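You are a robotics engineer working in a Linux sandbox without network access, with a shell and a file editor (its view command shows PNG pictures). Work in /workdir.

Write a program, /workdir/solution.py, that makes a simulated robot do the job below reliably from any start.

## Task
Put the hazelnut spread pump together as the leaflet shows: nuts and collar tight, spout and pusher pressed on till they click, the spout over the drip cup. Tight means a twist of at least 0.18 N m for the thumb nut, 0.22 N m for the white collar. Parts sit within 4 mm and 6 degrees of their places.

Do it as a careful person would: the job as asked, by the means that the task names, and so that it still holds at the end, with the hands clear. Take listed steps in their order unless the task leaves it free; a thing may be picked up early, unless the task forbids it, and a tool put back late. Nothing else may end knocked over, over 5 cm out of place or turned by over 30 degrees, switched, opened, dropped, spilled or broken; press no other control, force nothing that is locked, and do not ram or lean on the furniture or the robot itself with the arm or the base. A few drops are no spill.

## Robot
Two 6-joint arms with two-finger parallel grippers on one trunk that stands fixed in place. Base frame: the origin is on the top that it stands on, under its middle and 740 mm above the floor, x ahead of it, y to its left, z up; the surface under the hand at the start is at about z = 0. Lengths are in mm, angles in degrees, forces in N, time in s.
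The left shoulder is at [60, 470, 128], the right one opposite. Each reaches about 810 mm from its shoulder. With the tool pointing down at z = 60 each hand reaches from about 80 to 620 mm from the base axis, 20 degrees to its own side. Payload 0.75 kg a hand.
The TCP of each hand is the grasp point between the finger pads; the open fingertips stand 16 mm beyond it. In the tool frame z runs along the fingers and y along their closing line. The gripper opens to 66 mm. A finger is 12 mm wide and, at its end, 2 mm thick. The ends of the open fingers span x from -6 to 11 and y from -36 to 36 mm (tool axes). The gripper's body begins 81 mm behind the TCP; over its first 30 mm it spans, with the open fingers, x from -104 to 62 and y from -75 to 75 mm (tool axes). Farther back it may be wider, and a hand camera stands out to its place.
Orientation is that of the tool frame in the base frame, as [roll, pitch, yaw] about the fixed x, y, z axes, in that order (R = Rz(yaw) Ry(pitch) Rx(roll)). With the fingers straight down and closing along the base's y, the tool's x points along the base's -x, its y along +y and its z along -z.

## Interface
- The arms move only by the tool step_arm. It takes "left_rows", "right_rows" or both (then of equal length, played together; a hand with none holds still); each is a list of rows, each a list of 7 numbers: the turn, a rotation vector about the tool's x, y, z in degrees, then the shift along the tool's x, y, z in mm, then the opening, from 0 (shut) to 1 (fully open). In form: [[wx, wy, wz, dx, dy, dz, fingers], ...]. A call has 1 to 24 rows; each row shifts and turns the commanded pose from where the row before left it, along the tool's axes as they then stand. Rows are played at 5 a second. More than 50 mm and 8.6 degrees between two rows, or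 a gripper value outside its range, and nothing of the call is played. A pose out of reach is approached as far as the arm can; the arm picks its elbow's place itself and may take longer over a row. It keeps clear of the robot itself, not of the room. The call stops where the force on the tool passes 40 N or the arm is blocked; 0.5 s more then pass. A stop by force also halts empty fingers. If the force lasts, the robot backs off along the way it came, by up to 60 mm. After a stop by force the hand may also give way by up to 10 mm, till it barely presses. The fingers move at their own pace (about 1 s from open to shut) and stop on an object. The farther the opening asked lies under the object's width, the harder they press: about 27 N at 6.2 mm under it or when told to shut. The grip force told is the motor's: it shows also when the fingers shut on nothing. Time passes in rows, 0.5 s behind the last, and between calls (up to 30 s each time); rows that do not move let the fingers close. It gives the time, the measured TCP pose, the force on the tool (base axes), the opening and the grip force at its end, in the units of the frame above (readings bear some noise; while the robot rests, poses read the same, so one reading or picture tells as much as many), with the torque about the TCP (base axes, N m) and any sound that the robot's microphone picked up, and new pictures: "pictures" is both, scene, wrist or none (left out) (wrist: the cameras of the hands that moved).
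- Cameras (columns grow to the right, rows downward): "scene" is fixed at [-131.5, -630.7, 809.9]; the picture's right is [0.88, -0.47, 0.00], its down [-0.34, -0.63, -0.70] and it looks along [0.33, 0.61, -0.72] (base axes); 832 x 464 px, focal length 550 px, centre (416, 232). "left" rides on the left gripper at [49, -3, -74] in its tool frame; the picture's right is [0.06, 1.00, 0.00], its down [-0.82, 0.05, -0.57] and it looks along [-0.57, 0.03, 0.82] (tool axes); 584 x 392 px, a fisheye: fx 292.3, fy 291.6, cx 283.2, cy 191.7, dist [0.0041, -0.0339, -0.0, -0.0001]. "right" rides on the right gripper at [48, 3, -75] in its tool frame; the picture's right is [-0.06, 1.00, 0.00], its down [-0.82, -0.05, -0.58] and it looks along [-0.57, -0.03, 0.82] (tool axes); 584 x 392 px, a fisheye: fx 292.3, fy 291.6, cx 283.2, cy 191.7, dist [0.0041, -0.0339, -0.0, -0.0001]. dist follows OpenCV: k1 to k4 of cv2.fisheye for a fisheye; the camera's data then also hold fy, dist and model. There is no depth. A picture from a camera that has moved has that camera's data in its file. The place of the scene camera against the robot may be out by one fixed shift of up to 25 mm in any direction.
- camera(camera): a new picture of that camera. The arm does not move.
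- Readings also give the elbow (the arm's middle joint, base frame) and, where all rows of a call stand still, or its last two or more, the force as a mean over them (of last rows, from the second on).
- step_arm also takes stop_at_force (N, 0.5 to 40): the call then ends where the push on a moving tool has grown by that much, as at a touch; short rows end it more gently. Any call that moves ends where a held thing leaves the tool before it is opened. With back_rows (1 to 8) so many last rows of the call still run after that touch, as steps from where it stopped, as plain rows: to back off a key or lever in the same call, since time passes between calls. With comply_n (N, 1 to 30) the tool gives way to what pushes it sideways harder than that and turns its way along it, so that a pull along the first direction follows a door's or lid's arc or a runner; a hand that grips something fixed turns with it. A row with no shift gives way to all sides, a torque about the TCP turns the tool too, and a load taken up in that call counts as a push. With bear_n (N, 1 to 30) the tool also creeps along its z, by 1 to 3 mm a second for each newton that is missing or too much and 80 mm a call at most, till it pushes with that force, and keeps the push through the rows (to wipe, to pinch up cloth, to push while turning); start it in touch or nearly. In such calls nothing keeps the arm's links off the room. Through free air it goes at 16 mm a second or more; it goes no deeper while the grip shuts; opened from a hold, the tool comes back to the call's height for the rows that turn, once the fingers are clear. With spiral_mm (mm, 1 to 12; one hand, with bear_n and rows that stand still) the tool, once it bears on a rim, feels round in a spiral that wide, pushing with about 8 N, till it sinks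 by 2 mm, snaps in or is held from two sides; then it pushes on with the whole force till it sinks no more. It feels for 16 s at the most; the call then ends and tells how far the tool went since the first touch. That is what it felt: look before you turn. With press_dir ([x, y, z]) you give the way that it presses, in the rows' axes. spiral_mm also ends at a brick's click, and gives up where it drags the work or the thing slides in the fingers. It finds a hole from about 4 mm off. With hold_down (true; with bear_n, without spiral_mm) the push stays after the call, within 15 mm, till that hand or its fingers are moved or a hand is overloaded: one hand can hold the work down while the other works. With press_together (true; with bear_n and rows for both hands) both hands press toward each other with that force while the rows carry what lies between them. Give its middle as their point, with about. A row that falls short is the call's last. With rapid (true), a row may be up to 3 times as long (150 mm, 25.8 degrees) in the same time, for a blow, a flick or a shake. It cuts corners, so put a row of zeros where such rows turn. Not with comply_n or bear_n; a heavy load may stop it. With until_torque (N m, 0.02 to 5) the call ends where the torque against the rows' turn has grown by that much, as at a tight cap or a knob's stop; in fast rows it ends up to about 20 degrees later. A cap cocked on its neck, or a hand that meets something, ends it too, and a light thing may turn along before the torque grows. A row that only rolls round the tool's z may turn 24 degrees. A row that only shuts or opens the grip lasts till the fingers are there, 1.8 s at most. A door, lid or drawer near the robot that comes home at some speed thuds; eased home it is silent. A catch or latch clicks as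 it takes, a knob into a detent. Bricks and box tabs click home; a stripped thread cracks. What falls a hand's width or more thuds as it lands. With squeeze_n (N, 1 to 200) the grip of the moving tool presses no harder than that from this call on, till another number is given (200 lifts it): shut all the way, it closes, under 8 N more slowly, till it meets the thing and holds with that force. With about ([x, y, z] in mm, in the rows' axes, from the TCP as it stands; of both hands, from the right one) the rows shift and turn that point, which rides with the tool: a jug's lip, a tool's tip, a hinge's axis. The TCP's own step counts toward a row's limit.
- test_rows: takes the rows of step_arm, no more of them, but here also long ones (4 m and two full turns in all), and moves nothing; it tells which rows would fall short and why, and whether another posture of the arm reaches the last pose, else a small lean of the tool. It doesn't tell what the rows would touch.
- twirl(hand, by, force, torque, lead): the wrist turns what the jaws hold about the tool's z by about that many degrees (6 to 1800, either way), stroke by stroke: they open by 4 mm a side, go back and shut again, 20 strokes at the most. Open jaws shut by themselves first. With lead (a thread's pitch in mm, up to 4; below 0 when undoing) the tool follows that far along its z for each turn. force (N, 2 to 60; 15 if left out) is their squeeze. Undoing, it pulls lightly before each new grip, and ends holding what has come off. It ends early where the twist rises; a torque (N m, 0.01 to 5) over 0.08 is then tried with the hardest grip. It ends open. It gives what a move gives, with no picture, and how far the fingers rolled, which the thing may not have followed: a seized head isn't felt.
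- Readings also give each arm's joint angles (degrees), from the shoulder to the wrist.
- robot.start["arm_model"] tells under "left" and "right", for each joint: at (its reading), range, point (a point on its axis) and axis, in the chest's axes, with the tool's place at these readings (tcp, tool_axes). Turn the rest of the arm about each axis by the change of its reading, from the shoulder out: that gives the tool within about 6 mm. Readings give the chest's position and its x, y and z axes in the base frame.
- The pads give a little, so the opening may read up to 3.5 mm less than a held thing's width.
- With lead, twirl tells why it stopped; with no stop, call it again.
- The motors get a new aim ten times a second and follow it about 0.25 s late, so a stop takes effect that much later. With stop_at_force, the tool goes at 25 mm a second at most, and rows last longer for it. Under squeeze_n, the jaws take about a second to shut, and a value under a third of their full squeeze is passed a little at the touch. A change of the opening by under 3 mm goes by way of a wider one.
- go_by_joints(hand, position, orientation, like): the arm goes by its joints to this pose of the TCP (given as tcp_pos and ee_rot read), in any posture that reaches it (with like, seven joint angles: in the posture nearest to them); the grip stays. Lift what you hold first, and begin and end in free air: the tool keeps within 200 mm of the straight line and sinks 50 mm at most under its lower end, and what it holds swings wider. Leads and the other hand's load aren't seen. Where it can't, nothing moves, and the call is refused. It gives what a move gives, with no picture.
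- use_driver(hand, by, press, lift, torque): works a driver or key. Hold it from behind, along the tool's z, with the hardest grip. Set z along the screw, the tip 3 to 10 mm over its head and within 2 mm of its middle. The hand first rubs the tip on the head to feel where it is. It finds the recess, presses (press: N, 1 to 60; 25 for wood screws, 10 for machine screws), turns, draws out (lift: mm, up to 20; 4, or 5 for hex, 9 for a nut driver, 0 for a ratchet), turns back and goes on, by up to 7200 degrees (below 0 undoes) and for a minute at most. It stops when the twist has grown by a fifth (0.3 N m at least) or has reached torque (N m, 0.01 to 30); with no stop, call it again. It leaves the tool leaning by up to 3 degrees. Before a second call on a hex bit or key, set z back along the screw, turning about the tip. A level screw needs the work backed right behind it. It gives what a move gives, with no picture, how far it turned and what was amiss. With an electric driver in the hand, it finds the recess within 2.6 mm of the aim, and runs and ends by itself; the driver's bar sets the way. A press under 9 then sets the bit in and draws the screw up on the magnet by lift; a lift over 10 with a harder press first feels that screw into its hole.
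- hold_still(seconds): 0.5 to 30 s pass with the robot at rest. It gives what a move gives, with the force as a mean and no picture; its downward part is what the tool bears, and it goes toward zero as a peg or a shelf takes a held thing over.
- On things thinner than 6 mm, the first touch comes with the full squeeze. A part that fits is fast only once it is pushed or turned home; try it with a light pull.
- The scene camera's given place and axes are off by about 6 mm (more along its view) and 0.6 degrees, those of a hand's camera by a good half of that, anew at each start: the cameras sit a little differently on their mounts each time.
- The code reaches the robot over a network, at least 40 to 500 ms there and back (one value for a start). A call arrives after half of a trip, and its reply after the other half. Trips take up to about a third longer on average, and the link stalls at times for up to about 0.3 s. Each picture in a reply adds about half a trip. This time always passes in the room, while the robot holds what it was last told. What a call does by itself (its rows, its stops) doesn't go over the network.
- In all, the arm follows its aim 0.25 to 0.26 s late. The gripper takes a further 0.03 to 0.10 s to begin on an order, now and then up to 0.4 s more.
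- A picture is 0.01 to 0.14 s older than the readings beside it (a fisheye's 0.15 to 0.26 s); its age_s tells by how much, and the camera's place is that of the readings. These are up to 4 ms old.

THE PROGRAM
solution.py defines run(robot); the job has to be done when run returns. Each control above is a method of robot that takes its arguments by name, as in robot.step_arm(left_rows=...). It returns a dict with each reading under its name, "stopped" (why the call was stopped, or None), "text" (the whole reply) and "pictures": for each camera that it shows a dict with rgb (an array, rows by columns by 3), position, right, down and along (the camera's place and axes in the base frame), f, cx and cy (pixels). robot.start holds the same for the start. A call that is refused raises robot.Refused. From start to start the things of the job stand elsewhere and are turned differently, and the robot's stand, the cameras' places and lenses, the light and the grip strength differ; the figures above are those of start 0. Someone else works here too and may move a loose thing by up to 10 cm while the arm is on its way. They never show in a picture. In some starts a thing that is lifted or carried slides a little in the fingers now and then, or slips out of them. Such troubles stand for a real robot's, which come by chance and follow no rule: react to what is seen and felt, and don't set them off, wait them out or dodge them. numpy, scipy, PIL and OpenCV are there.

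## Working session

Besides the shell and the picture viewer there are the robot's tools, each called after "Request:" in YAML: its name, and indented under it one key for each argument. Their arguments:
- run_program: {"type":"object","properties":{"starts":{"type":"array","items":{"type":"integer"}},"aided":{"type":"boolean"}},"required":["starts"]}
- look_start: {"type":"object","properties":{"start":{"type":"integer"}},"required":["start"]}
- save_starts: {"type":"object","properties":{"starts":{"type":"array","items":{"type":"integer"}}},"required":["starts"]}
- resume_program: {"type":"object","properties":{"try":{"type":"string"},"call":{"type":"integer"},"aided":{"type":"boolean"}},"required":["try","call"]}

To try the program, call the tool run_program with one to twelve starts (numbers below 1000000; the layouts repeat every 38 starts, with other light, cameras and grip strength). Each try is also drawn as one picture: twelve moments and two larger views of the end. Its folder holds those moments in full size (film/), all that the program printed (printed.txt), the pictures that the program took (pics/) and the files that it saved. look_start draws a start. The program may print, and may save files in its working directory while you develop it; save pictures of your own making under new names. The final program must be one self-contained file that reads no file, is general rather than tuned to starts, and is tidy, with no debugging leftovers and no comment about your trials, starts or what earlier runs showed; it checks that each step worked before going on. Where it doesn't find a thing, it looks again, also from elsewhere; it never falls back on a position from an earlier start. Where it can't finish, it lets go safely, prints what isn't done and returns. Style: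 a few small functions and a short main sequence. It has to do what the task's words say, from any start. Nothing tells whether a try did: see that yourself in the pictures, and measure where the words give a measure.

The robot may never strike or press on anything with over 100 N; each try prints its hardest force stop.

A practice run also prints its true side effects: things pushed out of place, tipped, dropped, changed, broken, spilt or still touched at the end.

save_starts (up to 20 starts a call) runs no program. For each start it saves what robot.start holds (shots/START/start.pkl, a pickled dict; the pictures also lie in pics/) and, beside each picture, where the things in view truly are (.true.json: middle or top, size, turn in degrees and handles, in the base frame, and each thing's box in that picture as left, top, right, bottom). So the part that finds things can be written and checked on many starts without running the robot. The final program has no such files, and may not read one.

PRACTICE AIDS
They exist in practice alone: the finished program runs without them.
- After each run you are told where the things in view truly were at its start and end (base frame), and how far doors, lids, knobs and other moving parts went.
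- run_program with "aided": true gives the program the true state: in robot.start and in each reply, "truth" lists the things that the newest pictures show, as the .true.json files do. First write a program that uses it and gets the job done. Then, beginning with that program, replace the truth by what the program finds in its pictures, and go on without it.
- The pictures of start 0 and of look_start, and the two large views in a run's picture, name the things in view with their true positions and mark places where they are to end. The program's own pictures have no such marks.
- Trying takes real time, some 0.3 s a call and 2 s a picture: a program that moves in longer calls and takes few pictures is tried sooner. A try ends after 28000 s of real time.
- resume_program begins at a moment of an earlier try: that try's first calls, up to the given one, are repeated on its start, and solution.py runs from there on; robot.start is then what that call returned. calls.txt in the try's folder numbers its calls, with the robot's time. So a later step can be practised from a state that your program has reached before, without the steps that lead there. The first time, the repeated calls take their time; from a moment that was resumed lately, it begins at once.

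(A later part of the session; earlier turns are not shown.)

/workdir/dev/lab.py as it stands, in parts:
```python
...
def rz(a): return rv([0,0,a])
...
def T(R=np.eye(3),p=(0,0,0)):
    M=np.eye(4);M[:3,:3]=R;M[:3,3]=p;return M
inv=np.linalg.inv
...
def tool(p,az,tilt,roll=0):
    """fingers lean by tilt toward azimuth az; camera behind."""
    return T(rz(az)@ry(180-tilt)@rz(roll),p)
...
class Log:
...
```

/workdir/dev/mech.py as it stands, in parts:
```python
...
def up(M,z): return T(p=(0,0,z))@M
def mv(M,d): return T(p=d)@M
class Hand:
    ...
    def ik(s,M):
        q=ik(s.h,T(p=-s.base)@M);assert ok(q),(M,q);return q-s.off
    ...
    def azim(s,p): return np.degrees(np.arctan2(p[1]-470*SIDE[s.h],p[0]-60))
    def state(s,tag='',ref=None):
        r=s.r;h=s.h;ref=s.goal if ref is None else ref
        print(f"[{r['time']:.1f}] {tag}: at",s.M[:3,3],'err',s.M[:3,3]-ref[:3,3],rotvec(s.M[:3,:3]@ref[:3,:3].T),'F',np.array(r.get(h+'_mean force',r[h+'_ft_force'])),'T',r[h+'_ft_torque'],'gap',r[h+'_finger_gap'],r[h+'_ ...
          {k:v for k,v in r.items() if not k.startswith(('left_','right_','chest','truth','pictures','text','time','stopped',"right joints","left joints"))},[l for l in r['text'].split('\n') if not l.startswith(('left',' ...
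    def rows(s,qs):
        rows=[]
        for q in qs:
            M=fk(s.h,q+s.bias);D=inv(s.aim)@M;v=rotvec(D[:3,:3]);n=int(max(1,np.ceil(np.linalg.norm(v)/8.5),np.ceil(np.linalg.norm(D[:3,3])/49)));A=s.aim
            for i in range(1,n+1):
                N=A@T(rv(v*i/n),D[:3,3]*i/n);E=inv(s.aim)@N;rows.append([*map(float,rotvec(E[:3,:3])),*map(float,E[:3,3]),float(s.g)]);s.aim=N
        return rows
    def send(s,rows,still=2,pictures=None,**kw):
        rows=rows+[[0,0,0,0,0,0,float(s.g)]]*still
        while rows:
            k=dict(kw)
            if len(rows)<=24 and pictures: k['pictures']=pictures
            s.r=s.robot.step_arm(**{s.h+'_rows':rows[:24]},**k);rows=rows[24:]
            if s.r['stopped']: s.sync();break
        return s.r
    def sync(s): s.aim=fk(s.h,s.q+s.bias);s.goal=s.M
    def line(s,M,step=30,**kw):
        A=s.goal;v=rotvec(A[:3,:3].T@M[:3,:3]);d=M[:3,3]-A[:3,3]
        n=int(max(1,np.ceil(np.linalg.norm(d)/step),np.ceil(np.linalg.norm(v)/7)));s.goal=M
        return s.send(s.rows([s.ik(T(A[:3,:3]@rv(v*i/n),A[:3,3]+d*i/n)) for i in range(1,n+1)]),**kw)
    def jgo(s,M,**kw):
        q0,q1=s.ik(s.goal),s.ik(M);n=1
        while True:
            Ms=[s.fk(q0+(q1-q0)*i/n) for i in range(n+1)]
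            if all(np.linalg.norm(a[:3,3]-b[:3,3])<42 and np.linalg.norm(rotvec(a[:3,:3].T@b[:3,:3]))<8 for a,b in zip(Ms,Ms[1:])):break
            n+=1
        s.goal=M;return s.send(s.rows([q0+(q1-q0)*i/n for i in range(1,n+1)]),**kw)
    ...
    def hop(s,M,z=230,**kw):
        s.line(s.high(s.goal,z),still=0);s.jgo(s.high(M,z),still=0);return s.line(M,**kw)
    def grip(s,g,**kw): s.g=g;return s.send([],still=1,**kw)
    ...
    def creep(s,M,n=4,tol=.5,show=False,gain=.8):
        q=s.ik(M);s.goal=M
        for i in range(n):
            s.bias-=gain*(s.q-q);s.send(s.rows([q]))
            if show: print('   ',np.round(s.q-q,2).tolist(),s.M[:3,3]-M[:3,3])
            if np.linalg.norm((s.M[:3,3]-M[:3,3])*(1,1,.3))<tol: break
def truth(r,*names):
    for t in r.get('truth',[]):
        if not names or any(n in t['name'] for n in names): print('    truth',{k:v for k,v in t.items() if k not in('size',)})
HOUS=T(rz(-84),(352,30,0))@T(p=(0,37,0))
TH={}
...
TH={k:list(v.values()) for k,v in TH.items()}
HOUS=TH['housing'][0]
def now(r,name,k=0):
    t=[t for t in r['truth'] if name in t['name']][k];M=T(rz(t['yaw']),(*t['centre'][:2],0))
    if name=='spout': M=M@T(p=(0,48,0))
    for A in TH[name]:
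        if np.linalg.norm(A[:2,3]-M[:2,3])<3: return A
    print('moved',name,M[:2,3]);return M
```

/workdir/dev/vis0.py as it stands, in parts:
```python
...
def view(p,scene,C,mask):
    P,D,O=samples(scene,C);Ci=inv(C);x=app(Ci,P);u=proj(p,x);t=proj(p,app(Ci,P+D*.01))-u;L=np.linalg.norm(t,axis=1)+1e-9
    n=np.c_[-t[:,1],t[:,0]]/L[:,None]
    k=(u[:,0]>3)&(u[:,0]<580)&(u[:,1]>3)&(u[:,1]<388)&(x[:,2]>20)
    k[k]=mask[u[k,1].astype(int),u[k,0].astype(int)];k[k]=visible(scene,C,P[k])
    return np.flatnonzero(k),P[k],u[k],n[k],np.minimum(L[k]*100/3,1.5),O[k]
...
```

View /tmp/a.png

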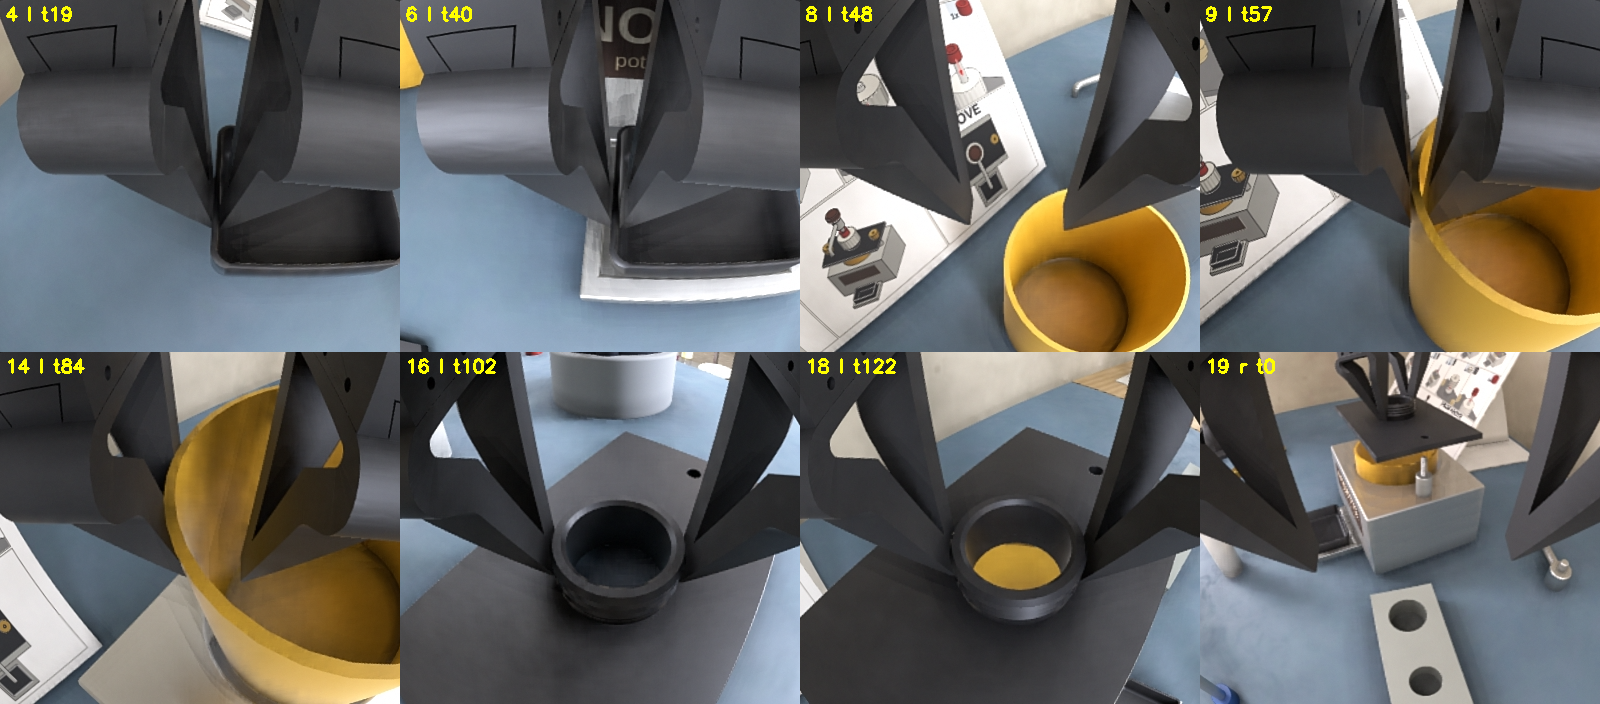

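```bash
cd /workdir; cat > solution.py <<'E'
import sys; sys.path.insert(0,'/workdir/dev')
from mech import *
def run(robot):
    robot=Log(robot)
    L,R=Hand(robot,'left'),Hand(robot,'right')
    R.jgo(tool((300,-400,300),15,0))
    p=(389,30,220);M=tool(p,L.azim(p),25)
    L.hop(M)
    def sh(t): print(t,np.round(L.q-L.ik(L.goal),2).tolist(),L.M[:3,3]-L.goal[:3,3])
    for i in range(4): L.send([],still=2);sh('still')
    for i in range(6): L.line(up(M,.01*(i%2+1)));sh('tiny')
    for i in range(6): L.line(up(M,25),still=2);L.line(M,step=6);sh('same')
    for i in range(6): L.line(up(M,25),still=2);L.line(M,step=2);sh('slow')
    for i in range(16): L.line(up(M,-i*1.));sh('ramp z')
    M=L.goal
    for i in range(14): L.line(mv(M,(i*.6,i*.4,0)));sh('ramp t')
    M=L.goal
    for i in range(14): L.line(mv(M,(-i*.4,i*.6,0)));sh('ramp r')
E
```

```text
(no output)
```

Request:
run_program:
  starts: [0]
  aided: true

```text
start 0: the program ran to its end; ended at 116 s after 82 calls; force stops 0; side effects: none; picture: runs/009_start0/film.png
truly, at the start (base frame, mm): pump housing middle [352.0, 30.0, 64.0], turned -84.0 degrees; yellow liner middle [389.0, 216.0, 47.0], turned 101.0 degrees; pump cover middle [110.0, 141.0, 12.0], turned 17.0 degrees; white barrel middle [154.0, 4.0, 61.0], turned -124.0 degrees; valve ball middle [326.0, -314.0, 35.0], turned -96.0 degrees; return spring middle [254.0, -417.0, 35.0], turned 163.0 degrees; blue piston middle [153.0, -173.0, 46.0], turned 83.0 degrees; red portion ring middle [-21.0, -202.0, 8.0], turned -115.0 degrees; drip cup middle [341.0, 355.0, 9.0], turned 121.0 degrees; thumb nut middle [211.0, 311.0, 8.0], turned -92.0 degrees; thumb nut middle [125.0, 263.0, 8.0], turned -43.0 degrees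; white collar middle [159.0, -344.0, 14.0], turned 118.0 degrees; steel spout middle [531.0, -95.0, 18.0], turned 166.0 degrees; brown pusher middle [165.0, -243.0, 11.0], turned -156.0 degrees; draining block middle [336.0, -221.0, 14.0], turned -96.0 degrees; pump leaflet middle [589.0, 315.0, 133.0], turned -90.0 degrees
truly, at the end (base frame, mm): pump housing middle [352.0, 30.0, 64.0], turned -84.0 degrees; yellow liner middle [389.0, 216.0, 47.0], turned 101.0 degrees; pump cover middle [110.0, 141.0, 12.0], turned 17.0 degrees; white barrel middle [154.0, 4.0, 61.0], turned -124.0 degrees; valve ball middle [326.0, -314.0, 35.0], turned -96.0 degrees; return spring middle [254.0, -417.0, 35.0], turned 163.0 degrees; blue piston middle [153.0, -173.0, 46.0], turned 83.0 degrees; red portion ring middle [-21.0, -202.0, 8.0], turned -115.0 degrees; drip cup middle [341.0, 355.0, 9.0], turned 121.0 degrees; thumb nut middle [211.0, 311.0, 8.0], turned -92.0 degrees; thumb nut middle [125.0, 263.0, 8.0], turned -43.0 degrees; white collar middle [159.0, -344.0, 14.0], turned 118.0 degrees; steel spout middle [531.0, -95.0, 18.0], turned 166.0 degrees; brown pusher middle [165.0, -243.0, 11.0], turned -156.0 degrees; draining block middle [336.0, -221.0, 14.0], turned -96.0 degrees; pump leaflet middle [589.0, 315.0, 133.0], turned -90.0 degrees
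[0.15, 1.17, -2.25, -0.39, 1.09, 0.57] [ 2.7 -3.9  2. ]
ramp z [0.16, 1.24, -2.44, -0.39, 1.11, 0.58] [ 3.  -4.4  2.7]
ramp z [0.18, 1.15, -2.37, -0.4, 1.03, 0.62] [ 2.8 -4.5  3.2]
ramp z [0.15, 1.19, -2.27, -0.4, 1.1, 0.59] [ 2.8 -4.   2. ]
ramp z [0.16, 1.19, -2.38, -0.4, 1.1, 0.61] [ 2.9 -4.3  2.8]
ramp z [0.2, 1.31, -2.1, -0.44, 1.01, 0.66] [ 2.5 -4.2 -0.1]
ramp z [0.2, 1.3, -1.98, -0.44, 0.79, 0.68] [ 2.8 -4.5 -0.6]
ramp z [0.23, 1.28, -1.73, -0.47, 0.76, 0.73] [ 2.2 -4.1 -2. ]
ramp z [0.2, 1.25, -1.48, -0.42, 0.64, 0.6] [ 2.1 -3.7 -3.2]
ramp z [0.2, 1.26, -1.64, -0.42, 0.79, 0.6] [ 2.1 -3.7 -2.4]
ramp z [0.2, 1.27, -1.8, -0.42, 0.85, 0.61] [ 2.3 -4.  -1.5]
ramp z [0.23, 1.24, -1.9, -0.43, 0.88, 0.65] [ 2.2 -4.3 -0.6]
ramp t [0.22, 1.29, -1.94, -0.43, 0.96, 0.64] [ 2.2 -4.2 -1. ]
ramp t [0.3, 1.24, -1.78, -0.47, 0.85, 0.72] [ 1.6 -4.4 -1.4]
ramp t [0.37, 1.19, -1.65, -0.51, 0.76, 0.81] [ 1.  -4.6 -1.7]
ramp t [0.45, 1.18, -1.38, -0.59, 0.62, 1.01] [ 0.4 -4.6 -3.1]
ramp t [0.53, 1.22, -1.42, -0.63, 0.71, 1.09] [-0.2 -4.9 -3.4]
ramp t [0.48, 1.24, -1.42, -0.62, 0.69, 1.04] [ 0.2 -4.7 -3.5]
ramp t [0.55, 1.22, -1.4, -0.65, 0.68, 1.12] [-0.3 -5.  -3.5]
ramp t [0.59, 1.19, -1.35, -0.67, 0.66, 1.16] [-0.6 -5.1 -3.5]
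ramp t [0.66, 1.2, -1.36, -0.71, 0.66, 1.24] [-1.1 -5.5 -3.5]
ramp t [0.63, 1.18, -1.36, -0.7, 0.67, 1.21] [-0.9 -5.2 -3.4]
ramp t [0.64, 1.13, -1.3, -0.71, 0.66, 1.22] [-1.1 -5.1 -3.3]
ramp t [0.57, 1.13, -1.27, -0.68, 0.63, 1.15] [-0.5 -4.7 -3.4]
ramp t [0.64, 1.13, -1.33, -0.72, 0.68, 1.23] [-1.  -5.1 -3.1]
ramp t [0.46, 1.16, -1.4, -0.6, 0.71, 0.93] [ 0.2 -4.4 -3. ]
ramp r [0.45, 1.17, -1.44, -0.64, 0.74, 1.02] [ 0.4 -4.3 -2.9]
ramp r [0.45, 1.32, -1.65, -0.64, 0.8, 1.02] [ 0.8 -4.8 -3. ]
ramp r [0.49, 1.41, -1.44, -0.67, 0.7, 1.07] [ 0.5 -4.8 -5.1]
ramp r [0.47, 1.6, -1.59, -0.68, 0.87, 1.05] [ 0.8 -4.8 -6.1]
ramp r [0.47, 1.75, -1.37, -0.7, 0.6, 1.07] [ 1.  -5.1 -8.6]
ramp r [0.48, 1.86, -1.51, -0.7, 0.62, 1.08] [ 1.3 -5.5 -8.8]
ramp r [0.48, 1.97, -1.62, -0.7, 0.62, 1.08] [ 1.6 -5.9 -9.1]
ramp r [0.46, 2.14, -1.47, -0.62, 0.7, 1.02] [  1.2  -5.5 -11.9]
ramp r [0.49, 2.26, -1.65, -0.74, 0.76, 1.1] [  1.6  -5.9 -11.9]
ramp r [0.45, 2.4, -1.9, -0.62, 0.87, 1.02] [  2.   -6.4 -11.8]
ramp r [0.42, 2.45, -1.53, -0.62, 0.65, 0.99] [  2.   -5.8 -14.3]
ramp r [0.46, 2.44, -1.49, -0.64, 0.63, 1.05] [  1.7  -6.  -14.4]
ramp r [0.46, 2.35, -1.41, -0.64, 0.63, 1.05] [  1.5  -5.7 -14.1]
ramp r [0.46, 2.32, -1.29, -0.65, 0.55, 1.06] [  1.4  -5.6 -14.4]
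```

```bash
cd /workdir; head -28 runs/009_start0/printed.txt
```

```text
still [-0.17, -0.39, -0.42, 0.09, 0.23, 0.13] [0.9 1.  6.3]
still [-0.13, -0.34, -0.47, 0.07, 0.33, 0.17] [0.6 0.9 6. ]
still [-0.11, -0.35, -0.39, 0.06, 0.25, 0.19] [0.5 0.8 5.6]
still [-0.13, -0.39, -0.28, 0.07, 0.19, 0.17] [0.5 1.  5.4]
tiny [-0.11, -0.33, -0.34, 0.06, 0.29, 0.18] [0.4 0.9 5. ]
tiny [-0.08, -0.3, -0.29, 0.04, 0.21, 0.22] [0.3 0.7 4.5]
tiny [-0.08, -0.3, -0.23, 0.04, 0.15, 0.22] [0.3 0.7 4.2]
tiny [-0.07, -0.24, -0.31, 0.03, 0.27, 0.23] [0.2 0.6 4. ]
tiny [-0.1, -0.25, -0.24, 0.09, 0.2, 0.09] [0.3 0.7 3.7]
tiny [-0.09, -0.27, -0.17, 0.08, 0.15, 0.1] [0.2 0.7 3.5]
same [-0.14, -0.16, -0.52, 0.12, 0.38, -0.23] [0.7 0.5 4.5]
same [-0.07, 0.51, -0.58, 0.03, 0.18, -0.05] [ 1.6 -1.1 -1.3]
same [0.11, 0.47, -1.0, 0.0, 0.64, 0.02] [ 0.1 -1.9  1.2]
same [0.03, 0.48, -0.86, 0.03, 0.59, -0.07] [ 0.5 -1.3  0.3]
same [0.12, 0.52, -1.06, -0.02, 0.84, 0.02] [-0.2 -1.6  0.8]
same [0.07, 0.65, -1.08, 0.05, 0.73, -0.14] [ 0.4 -1.9 -0.1]
slow [0.05, 0.72, -1.51, 0.06, 0.99, -0.17] [ 0.8 -2.2  1.7]
slow [0.06, 0.83, -1.33, 0.05, 0.8, -0.14] [ 0.9 -2.5 -0.3]
slow [0.01, 0.94, -1.3, 0.02, 0.76, -0.1] [ 1.5 -2.3 -1.5]
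slow [0.06, 0.95, -1.38, -0.33, 0.73, 0.35] [ 2.2 -2.2 -1.1]
slow [0.09, 0.97, -1.61, -0.37, 0.85, 0.47] [ 2.3 -2.5  0.1]
slow [0.09, 1.02, -1.59, -0.37, 0.68, 0.49] [ 2.6 -3.  -0.3]
ramp z [0.11, 1.08, -1.66, -0.38, 0.79, 0.49] [ 2.5 -3.  -0.6]
ramp z [0.12, 1.05, -1.74, -0.38, 0.8, 0.52] [ 2.5 -3.2  0.2]
ramp z [0.13, 1.16, -1.94, -0.38, 0.9, 0.53] [ 2.7 -3.6  0.4]
ramp z [0.14, 1.17, -2.1, -0.39, 1.04, 0.55] [ 2.6 -3.6  1.1]
ramp z [0.15, 1.17, -2.25, -0.39, 1.09, 0.57] [ 2.7 -3.9  2. ]
ramp z [0.16, 1.24, -2.44, -0.39, 1.11, 0.58] [ 3.  -4.4  2.7]
```

```bash
cd /workdir; cat > solution.py <<'E'
import sys; sys.path.insert(0,'/workdir/dev')
from mech import *
def run(robot):
    robot=Log(robot)
    L,R=Hand(robot,'left'),Hand(robot,'right')
    R.jgo(tool((300,-400,300),15,0))
    p=(389,30,220);M=tool(p,L.azim(p),25)
    L.hop(M)
    def sh(t): print(t,np.round(L.q-L.ik(L.goal),2).tolist(),(L.M[:3,3]-L.goal[:3,3])@rz(L.azim(p)),L.r['time'])
    def path(ds): L.send(L.rows([L.ik(mv(M,rz(L.azim(p))@d)) for d in ds]))
    for i in range(8): path([(0,0,z) for z in (25,25,25,19,12,6,0)]);sh('one call')
    for i in range(3): L.r=robot.hold_still(seconds=20);sh('hold')
    for i in range(6): path([(x,0,0) for x in (-30,-30,-20,-10,0)]);sh('radial')
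    for i in range(6): L.line(up(M,100));L.line(M);sh('big')
    for i in range(6): path([(0,x,0) for x in (-30,-30,-20,-10,0)]);sh('tang')
    for i in range(6): path([(0,0,0)]*20);sh('zeros')
    for i in range(6): L.line(up(M,25),still=2);L.line(M,step=2);sh('slow')
E
```

```text
(no output)
```

Request:
run_program:
  starts: [0]
  aided: true

```text
start 0: the program ran to its end; ended at 191 s after 57 calls; force stops 0; side effects: none; picture: runs/010_start0/film.png
truly, at the start (base frame, mm): pump housing middle [352.0, 30.0, 64.0], turned -84.0 degrees; yellow liner middle [389.0, 216.0, 47.0], turned 101.0 degrees; pump cover middle [110.0, 141.0, 12.0], turned 17.0 degrees; white barrel middle [154.0, 4.0, 61.0], turned -124.0 degrees; valve ball middle [326.0, -314.0, 35.0], turned -96.0 degrees; return spring middle [254.0, -417.0, 35.0], turned 163.0 degrees; blue piston middle [153.0, -173.0, 46.0], turned 83.0 degrees; red portion ring middle [-21.0, -202.0, 8.0], turned -115.0 degrees; drip cup middle [341.0, 355.0, 9.0], turned 121.0 degrees; thumb nut middle [211.0, 311.0, 8.0], turned -92.0 degrees; thumb nut middle [125.0, 263.0, 8.0], turned -43.0 degrees; white collar middle [159.0, -344.0, 14.0], turned 118.0 degrees; steel spout middle [531.0, -95.0, 18.0], turned 166.0 degrees; brown pusher middle [165.0, -243.0, 11.0], turned -156.0 degrees; draining block middle [336.0, -221.0, 14.0], turned -96.0 degrees; pump leaflet middle [589.0, 315.0, 133.0], turned -90.0 degrees
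truly, at the end (base frame, mm): pump housing middle [352.0, 30.0, 64.0], turned -84.0 degrees; yellow liner middle [389.0, 216.0, 47.0], turned 101.0 degrees; pump cover middle [110.0, 141.0, 12.0], turned 17.0 degrees; white barrel middle [154.0, 4.0, 61.0], turned -124.0 degrees; valve ball middle [326.0, -314.0, 35.0], turned -96.0 degrees; return spring middle [254.0, -417.0, 35.0], turned 163.0 degrees; blue piston middle [153.0, -173.0, 46.0], turned 83.0 degrees; red portion ring middle [-21.0, -202.0, 8.0], turned -115.0 degrees; drip cup middle [341.0, 355.0, 9.0], turned 121.0 degrees; thumb nut middle [211.0, 311.0, 8.0], turned -92.0 degrees; thumb nut middle [125.0, 263.0, 8.0], turned -43.0 degrees; white collar middle [159.0, -344.0, 14.0], turned 118.0 degrees; steel spout middle [531.0, -95.0, 18.0], turned 166.0 degrees; brown pusher middle [165.0, -243.0, 11.0], turned -156.0 degrees; draining block middle [336.0, -221.0, 14.0], turned -96.0 degrees; pump leaflet middle [589.0, 315.0, 133.0], turned -90.0 degrees
, 0.18, 0.31, -0.28] [ 0.8  0.8 -3.3] 18.6
one call [-0.14, 0.54, -0.76, 0.09, 0.52, -0.24] [ 1.4  1.  -0.9] 20.9
one call [-0.2, 0.54, -0.85, 0.21, 0.81, -0.35] [ 0.7  1.3 -0.7] 23.3
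one call [-0.22, 0.57, -0.39, 0.2, 0.42, -0.36] [ 0.7  1.5 -3.5] 25.7
hold [-0.2, 0.33, 0.19, 0.19, 0.09, -0.33] [-0.3  1.3 -4.5] 46.2
hold [-0.19, 0.26, 0.16, 0.19, 0.08, -0.31] [-0.3  1.2 -3.7] 66.8
hold [-0.19, 0.25, 0.08, 0.2, 0.17, -0.32] [-0.4  1.2 -3.2] 87.3
radial [-0.16, -0.51, 0.38, 0.17, 0.14, -0.18] [-2.4  0.9  2.2] 89.3
radial [-0.14, -0.33, 0.19, 0.13, 0.05, -0.05] [-1.2  1.   1.8] 91.3
radial [-0.24, -0.61, 0.63, 0.06, -0.02, -0.12] [-2.7  2.1  1.7] 93.2
radial [-0.23, -0.46, 0.2, 0.06, 0.26, -0.12] [-2.2  2.   2.7] 95.2
radial [-0.22, -0.11, -0.02, 0.17, 0.04, -0.14] [-0.2  1.6  1.1] 97.2
radial [-0.22, -0.13, -0.04, 0.17, 0.08, -0.14] [-0.4  1.6  1.4] 99.1
big [0.08, 2.22, -1.54, -0.13, 1.12, 0.06] [  4.2  -0.3 -12.9] 102.7
big [0.07, 1.71, -0.36, -0.16, 0.25, 0.19] [  2.8  -0.1 -14.6] 106.2
big [0.32, 2.05, -1.17, -0.4, 0.83, 0.58] [  3.8  -1.8 -13.4] 109.7
big [0.08, 1.7, -0.2, -0.23, -0.0, 0.14] [  3.1   0.  -15.2] 113.3
big [0.12, 1.47, -0.45, -0.1, 0.41, 0.32] [  2.2  -0.9 -11.8] 116.9
big [0.03, 2.21, -1.11, -0.0, 0.62, 0.0] [  4.5  -0.3 -14.9] 120.4
tang [0.14, 1.82, -0.88, -0.14, 0.57, 0.15] [  3.4  -0.9 -12.6] 122.4
tang [0.27, 1.77, -0.92, -0.23, 0.77, 0.39] [  2.9  -1.9 -12.1] 124.3
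tang [0.32, 1.66, -0.47, -0.25, 0.33, 0.46] [  2.8  -2.3 -13.4] 126.3
tang [0.35, 1.65, -0.62, -0.23, 0.58, 0.37] [  2.4  -2.7 -12.7] 128.3
tang [0.14, 1.54, -0.29, -0.15, 0.36, 0.15] [  2.   -0.8 -13.5] 130.3
tang [0.25, 1.38, -0.09, -0.19, 0.32, 0.28] [  1.3  -1.8 -13.2] 132.2
zeros [0.21, 1.17, 0.16, -0.21, 0.18, 0.35] [  0.7  -1.4 -12.7] 137.2
zeros [0.16, 1.08, 0.18, -0.19, 0.26, 0.29] [  0.3  -0.9 -12. ] 142.2
zeros [0.17, 0.96, 0.23, -0.19, 0.22, 0.3] [  0.1  -1.1 -11.2] 147.2
zeros [0.13, 0.83, 0.33, -0.17, 0.15, 0.26] [ -0.2  -0.7 -10.5] 152.2
zeros [0.13, 0.73, 0.3, -0.2, 0.18, 0.37] [-0.3 -0.6 -9.4] 157.1
zeros [0.11, 0.65, 0.42, -0.19, 0.05, 0.35] [-0.3 -0.5 -9.2] 162.1
slow [0.05, 0.59, -0.36, -0.11, 0.36, -0.01] [ 0.8 -0.1 -3.9] 166.9
slow [0.08, 0.66, -0.65, -0.12, 0.49, 0.02] [ 1.3 -0.4 -2.8] 171.6
slow [0.06, 0.65, -1.21, -0.09, 0.76, -0.01] [ 2.  -0.2  0.7] 176.4
slow [0.02, 0.71, -0.91, -0.08, 0.5, -0.04] [ 2.1  0.1 -1.5] 181.1
slow [0.07, 0.76, -1.28, -0.5, 0.62, 0.6] [2.8 1.  0.2] 185.9
slow [0.09, 1.05, -1.9, -0.51, 0.96, 0.61] [3.9 0.8 1.1] 190.7
```

```bash
cd /workdir; head -14 runs/010_start0/printed.txt
```

```text
one call [-0.14, 0.02, -0.23, 0.06, 0.31, -0.13] [-0.3  1.1  0.9] 9.1
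one call [-0.12, 0.16, -0.74, 0.06, 0.49, -0.11] [0.8 1.  2.7] 11.5
one call [-0.1, 0.59, -0.88, 0.06, 0.79, -0.21] [ 0.9  0.7 -1. ] 13.8
one call [-0.15, 0.58, -0.61, 0.18, 0.53, -0.29] [ 1.   0.8 -2.3] 16.2
one call [-0.15, 0.53, -0.34, 0.18, 0.31, -0.28] [ 0.8  0.8 -3.3] 18.6
one call [-0.14, 0.54, -0.76, 0.09, 0.52, -0.24] [ 1.4  1.  -0.9] 20.9
one call [-0.2, 0.54, -0.85, 0.21, 0.81, -0.35] [ 0.7  1.3 -0.7] 23.3
one call [-0.22, 0.57, -0.39, 0.2, 0.42, -0.36] [ 0.7  1.5 -3.5] 25.7
hold [-0.2, 0.33, 0.19, 0.19, 0.09, -0.33] [-0.3  1.3 -4.5] 46.2
hold [-0.19, 0.26, 0.16, 0.19, 0.08, -0.31] [-0.3  1.2 -3.7] 66.8
hold [-0.19, 0.25, 0.08, 0.2, 0.17, -0.32] [-0.4  1.2 -3.2] 87.3
radial [-0.16, -0.51, 0.38, 0.17, 0.14, -0.18] [-2.4  0.9  2.2] 89.3
radial [-0.14, -0.33, 0.19, 0.13, 0.05, -0.05] [-1.2  1.   1.8] 91.3
radial [-0.24, -0.61, 0.63, 0.06, -0.02, -0.12] [-2.7  2.1  1.7] 93.2
```

```bash
cd /workdir; tail -3 runs/008_start0/calls.txt | cut -c1-200; cat >> dev/mech.py <<'E'
def pick(A,name,G,g0=1,k=0,z=230,**kw):
    A.g=g0
    A.hop(up(TH[name][k]@G,60),z=z,pictures='wrist');P=TH[name][k]
    if name!='nut' and any(name in t['name'] for t in A.r['truth']): P=now(A.r,name,k)
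    A.line(up(P@G,25),step=10);A.creep(up(P@G,20),n=3,tol=1);A.line(up(P@G,5),step=5);A.creep(up(P@G,2),n=2,tol=1);A.creep(P@G,n=1);A.state('at '+name)
    A.grip(0,**kw);A.send([],pictures='wrist');A.state('gripped');G2=inv(P)@A.M;G2[:3,3]-=G2[:3,1]*(G2[:3,1]@(G2[:3,3]-G[:3,3]))
    A.line(up(A.goal,60),pictures='wrist');A.state('lifted');truth(A.r,name)
    return G2
def over(A,M,z=260):
    A.hop(up(M,25),z=z);A.line(up(M,12),step=3)
    for d in (9,6,4,2,1,0): A.creep(up(M,d),n=1,gain=.7)
    A.creep(M,n=3,tol=.7,gain=.6) if np.linalg.norm((A.M-M)[:2,3])>.7 else 0
    A.send([],pictures='wrist');A.state('hover')
def see(robot,h,*names): 
    r=robot.camera(camera=h);truth(r,*names)
E
cat > solution.py <<'E'
import sys; sys.path.insert(0,'/workdir/dev')
from mech import *
def run(robot):
    robot=Log(robot)
    L,R=Hand(robot,'left'),Hand(robot,'right')
    H=T(rz(-84.7),(388.5,34.6,0))
    R.jgo(R.view((385,100,130),75,20,330))
    P=H@T(p=(-72,0,0));az=L.azim(P[:2,3]);N=TH['nut'][0]
    G=pick(L,'nut',inv(N)@tool((*N[:2,3],20),az,0),.75)
    P=T(N[:3,:3],P[:3,3])
    over(L,up(P@G,130));see(robot,'right','nut');print('want',P[:2,3])
    for z in (125,120,115,110): L.line(up(P@G,z),step=3);L.state(f'z{z}',P@G)
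    see(robot,'right','nut')
    for i in range(4):
        L.r=robot.twirl(hand='left',by=360,force=15,torque=.25,lead=1);L.sync();L.state('twirl',P@G);see(robot,'right','nut','hous')
    print(L.r['text'])
E
```

```text
82 131.5 s step_arm
83 132.5 s step_arm
84 134.1 s step_arm
```

Request:
resume_program:
  try: "runs/008_start0"
  call: 84
  aided: true

```text
start 0: the program crashed; ended at 134 s after 0 calls; force stops 0; side effects: none; picture: runs/011_start0/film.png
truly, at the start (base frame, mm): pump housing middle [352.0, 30.0, 64.0], turned -84.0 degrees; yellow liner middle [389.0, 216.0, 47.0], turned 101.0 degrees; pump cover middle [110.0, 141.0, 12.0], turned 17.0 degrees; white barrel middle [154.0, 4.0, 61.0], turned -124.0 degrees; valve ball middle [326.0, -314.0, 35.0], turned -96.0 degrees; return spring middle [254.0, -417.0, 35.0], turned 163.0 degrees; blue piston middle [153.0, -173.0, 46.0], turned 83.0 degrees; red portion ring middle [-21.0, -202.0, 8.0], turned -115.0 degrees; drip cup middle [341.0, 355.0, 9.0], turned 121.0 degrees; thumb nut middle [211.0, 311.0, 8.0], turned -92.0 degrees; thumb nut middle [125.0, 263.0, 8.0], turned -43.0 degrees; white collar middle [159.0, -344.0, 14.0], turned 118.0 degrees; steel spout middle [531.0, -95.0, 18.0], turned 166.0 degrees; brown pusher middle [165.0, -243.0, 11.0], turned -156.0 degrees; draining block middle [336.0, -221.0, 14.0], turned -96.0 degrees; pump leaflet middle [589.0, 315.0, 133.0], turned -90.0 degrees
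truly, at the end (base frame, mm): pump housing middle [352.0, 30.0, 64.0], turned -84.0 degrees; yellow liner middle [390.0, 35.0, 60.0], turned 108.0 degrees; pump cover middle [527.0, 67.0, 35.0], turned 118.0 degrees; white barrel middle [154.0, 4.0, 61.0], turned -124.0 degrees; valve ball middle [326.0, -314.0, 35.0], turned -96.0 degrees; return spring middle [254.0, -417.0, 35.0], turned 163.0 degrees; blue piston middle [153.0, -173.0, 46.0], turned 83.0 degrees; red portion ring middle [-21.0, -202.0, 8.0], turned -115.0 degrees; drip cup middle [285.0, 23.0, 16.0], turned 96.0 degrees; thumb nut middle [211.0, 311.0, 8.0], turned -92.0 degrees; thumb nut middle [125.0, 263.0, 8.0], turned -43.0 degrees; white collar middle [159.0, -344.0, 14.0], turned 118.0 degrees; steel spout middle [531.0, -95.0, 18.0], turned 166.0 degrees; brown pusher middle [165.0, -243.0, 11.0], turned -156.0 degrees; draining block middle [336.0, -221.0, 14.0], turned -96.0 degrees; pump leaflet middle [591.0, 316.0, 133.0], turned -89.0 degrees
Traceback (most recent call last):
  File "solution.py", line 7, in run
    R.jgo(R.view((385,100,130),75,20,330))
          ^^^^^^
AttributeError: 'Hand' object has no attribute 'view'
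```

```bash
cd /workdir; cat >> dev/mech.py <<'E'
def view(A,p,az,tilt,dist):
    M=tool((0,0,0),az,tilt);C=M@T(np.array([[0,-.82,-.57],[1,0,0],[0,-.57,.82]]),(49,0,-74))
    M[:3,3]=np.array(p)-dist*C[:3,2]-C[:3,3];return M
def align(A,M,d0=12):
    A.line(up(M,d0+10),step=8);A.line(up(M,d0),step=3)
    for d in np.linspace(d0,0,5)[1:]: A.creep(up(M,d),n=1,gain=.7)
    for i in range(3):
        if np.linalg.norm((A.M-M)[:2,3])<.6: break
        A.creep(up(M,-.5*i),n=1,gain=.6)
def insert(A,M,entry,push=4,z=260,name='',deep=12):
    A.hop(up(M,entry+30),z=z)
    for i,o in enumerate([(0,0),(0,0),(1.5,0),(-.75,1.3),(-.75,-1.3),(-2,0),(1,1.8),(1,-1.8)]):
        N=mv(M,(*o,0));align(A,up(N,entry+4));A.state('hover',up(N,entry))
        if i==0: A.send([],pictures='wrist');truth(A.r,name)
        A.line(up(N,entry-deep),step=3);A.state('in?',up(N,entry))
        if (A.M-M)[2,3]<entry-3 or entry<4: break
    A.line(up(N,-push),step=6,pictures='wrist');A.state('down',M);truth(A.r,name)
def leave(A,g,name,z=70):
    A.grip(g);A.line(up(A.goal,z),step=15,pictures='wrist');truth(A.r,name)
E
cat > solution.py <<'E'
import sys; sys.path.insert(0,'/workdir/dev')
from mech import *
def run(robot):
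    robot=Log(robot)
    L,R=Hand(robot,'left'),Hand(robot,'right')
    R.jgo(view(R,(385,100,130),75,20,330))
    G=pick(L,'cup',tool((34,0,20),-90,0),.4)
    P=HOUS@T(rz(180),(0,-104,7));insert(L,P@G,3,z=200,name='cup',deep=6);leave(L,.2,'cup',110)
    az=L.azim(HOUS[:2,3]);P=TH['liner'][0]
    G=pick(L,'liner',inv(P)@T(rz(az),P[:3,3])@tool((0,47.8,85),0,10),.4)
    P=T(P[:3,:3],(*HOUS[:2,3],13));insert(L,P@G,70,z=240,name='liner');leave(L,.2,'liner')
    P=HOUS@T(rz(180),(0,0,107));G=inv(P)@tool((*P[:2,3],107+24.5),az,10)
    G=pick(L,'cover',G)
    insert(L,P@G,20,z=220,name='cover');leave(L,1,'cover');truth(L.r,'hous')
    P=HOUS@T(p=(-72,0,0));az=L.azim(P[:2,3]);N=TH['nut'][0]
    G=pick(L,'nut',inv(N)@tool((*N[:2,3],20),az,0),.75)
    P=T(N[:3,:3],P[:3,3]);insert(L,up(P@G,124),3,push=0,name='nut')
    for z in (120,115,110): L.line(up(P@G,z),step=3);L.state(f'z{z}',P@G)
    see(robot,'right','nut')
    for i in range(4):
        L.r=robot.twirl(hand='left',by=360,force=15,torque=.25,lead=1);L.sync();L.state('twirl',P@G);see(robot,'right','nut','hous')
E
```

```text
(no output)
```

Request:
run_program:
  starts: [0]
  aided: true

```text
start 0: the program ran to its end; ended at 287 s after 176 calls; force stops 1, the hardest at 40 N; side effects: sp nut0 is still touched; picture: runs/012_start0/film.png
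truly, at the start (base frame, mm): pump housing middle [352.0, 30.0, 64.0], turned -84.0 degrees; yellow liner middle [389.0, 216.0, 47.0], turned 101.0 degrees; pump cover middle [110.0, 141.0, 12.0], turned 17.0 degrees; white barrel middle [154.0, 4.0, 61.0], turned -124.0 degrees; valve ball middle [326.0, -314.0, 35.0], turned -96.0 degrees; return spring middle [254.0, -417.0, 35.0], turned 163.0 degrees; blue piston middle [153.0, -173.0, 46.0], turned 83.0 degrees; red portion ring middle [-21.0, -202.0, 8.0], turned -115.0 degrees; drip cup middle [341.0, 355.0, 9.0], turned 121.0 degrees; thumb nut middle [211.0, 311.0, 8.0], turned -92.0 degrees; thumb nut middle [125.0, 263.0, 8.0], turned -43.0 degrees; white collar middle [159.0, -344.0, 14.0], turned 118.0 degrees; steel spout middle [531.0, -95.0, 18.0], turned 166.0 degrees; brown pusher middle [165.0, -243.0, 11.0], turned -156.0 degrees; draining block middle [336.0, -221.0, 14.0], turned -96.0 degrees; pump leaflet middle [589.0, 315.0, 133.0], turned -90.0 degrees
truly, at the end (base frame, mm): pump housing middle [351.0, 33.0, 64.0], turned -86.0 degrees; yellow liner middle [389.0, 35.0, 60.0], turned 93.0 degrees; pump cover middle [390.0, 33.0, 131.0], turned 92.0 degrees; white barrel middle [154.0, 4.0, 61.0], turned -124.0 degrees; valve ball middle [326.0, -314.0, 35.0], turned -96.0 degrees; return spring middle [254.0, -417.0, 35.0], turned 163.0 degrees; blue piston middle [153.0, -173.0, 46.0], turned 83.0 degrees; red portion ring middle [-21.0, -202.0, 8.0], turned -115.0 degrees; drip cup middle [427.0, 323.0, 9.0], turned 122.0 degrees; thumb nut middle [351.0, 107.0, 136.0], turned 133.0 degrees; thumb nut middle [125.0, 263.0, 8.0], turned -43.0 degrees; white collar middle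 [159.0, -344.0, 14.0], turned 118.0 degrees; steel spout middle [531.0, -95.0, 18.0], turned 166.0 degrees; brown pusher middle [165.0, -243.0, 11.0], turned -156.0 degrees; draining block middle [336.0, -221.0, 14.0], turned -96.0 degrees; pump leaflet middle [589.0, 315.0, 133.0], turned -90.0 degrees
0], 'yaw': -86.0, 'tilt': 0, 'foot_top_z': [0.0, 127.0]}
    truth {'name': 'thumb nut', 'centre': [352.0, 108.0, 136.0], 'yaw': 133.0, 'tilt': 14, 'foot_top_z': [124.0, 147.0]}
    truth {'name': 'thumb nut', 'centre': [125.0, 263.0, 8.0], 'yaw': -43.0, 'tilt': 0, 'foot_top_z': [0.0, 16.0]}
[283.1] twirl: at [369.1 113.4 149.3] err [-11.9   6.9 131.6] [  -0.8   -1.  -117. ] F [-0.   0.9  1. ] T [0.06, -0.03, 0.01] gap 0.0 1.1 the jaws are shut, and hold nothing {'stops so far': '1, the hardest at 40 N', 'fingers rolled': 0.0, 'strokes': 0} ['stops so far: 1, the hardest at 40 N', 'fingers rolled: 0.0', 'strokes: 0', 'stopped: the jaws are shut, and hold nothing']
    truth {'name': 'pump housing', 'centre': [351.0, 33.0, 64.0], 'yaw': -86.0, 'tilt': 0, 'foot_top_z': [0.0, 127.0]}
    truth {'name': 'thumb nut', 'centre': [351.0, 108.0, 136.0], 'yaw': 133.0, 'tilt': 14, 'foot_top_z': [124.0, 147.0]}
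    truth {'name': 'thumb nut', 'centre': [125.0, 263.0, 8.0], 'yaw': -43.0, 'tilt': 0, 'foot_top_z': [0.0, 16.0]}
[285.2] twirl: at [369.1 113.2 149.3] err [-11.9   6.7 131.6] [  -0.8   -1.  -117. ] F [-1.2  2.3 -0.4] T [0.06, -0.03, -0.02] gap 0.0 0.7 the jaws are shut, and hold nothing {'stops so far': '1, the hardest at 40 N', 'fingers rolled': 0.0, 'strokes': 0} ['stops so far: 1, the hardest at 40 N', 'fingers rolled: 0.0', 'strokes: 0', 'stopped: the jaws are shut, and hold nothing']
    truth {'name': 'pump housing', 'centre': [351.0, 33.0, 64.0], 'yaw': -86.0, 'tilt': 0, 'foot_top_z': [0.0, 127.0]}
    truth {'name': 'thumb nut', 'centre': [351.0, 108.0, 136.0], 'yaw': 133.0, 'tilt': 14, 'foot_top_z': [124.0, 147.0]}
    truth {'name': 'thumb nut', 'centre': [125.0, 263.0, 8.0], 'yaw': -43.0, 'tilt': 0, 'foot_top_z': [0.0, 16.0]}
[287.4] twirl: at [369.  113.1 149.2] err [-12.    6.6 131.5] [  -0.8   -1.1 -117. ] F [-1.7  2.5 -0.4] T [0.03, -0.02, -0.02] gap 0.0 1.4 the jaws are shut, and hold nothing {'stops so far': '1, the hardest at 40 N', 'fingers rolled': 0.0, 'strokes': 0} ['stops so far: 1, the hardest at 40 N', 'fingers rolled: 0.0', 'strokes: 0', 'stopped: the jaws are shut, and hold nothing']
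    truth {'name': 'pump housing', 'centre': [351.0, 33.0, 64.0], 'yaw': -86.0, 'tilt': 0, 'foot_top_z': [0.0, 127.0]}
    truth {'name': 'thumb nut', 'centre': [351.0, 107.0, 136.0], 'yaw': 133.0, 'tilt': 14, 'foot_top_z': [124.0, 147.0]}
    truth {'name': 'thumb nut', 'centre': [125.0, 263.0, 8.0], 'yaw': -43.0, 'tilt': 0, 'foot_top_z': [0.0, 16.0]}
```

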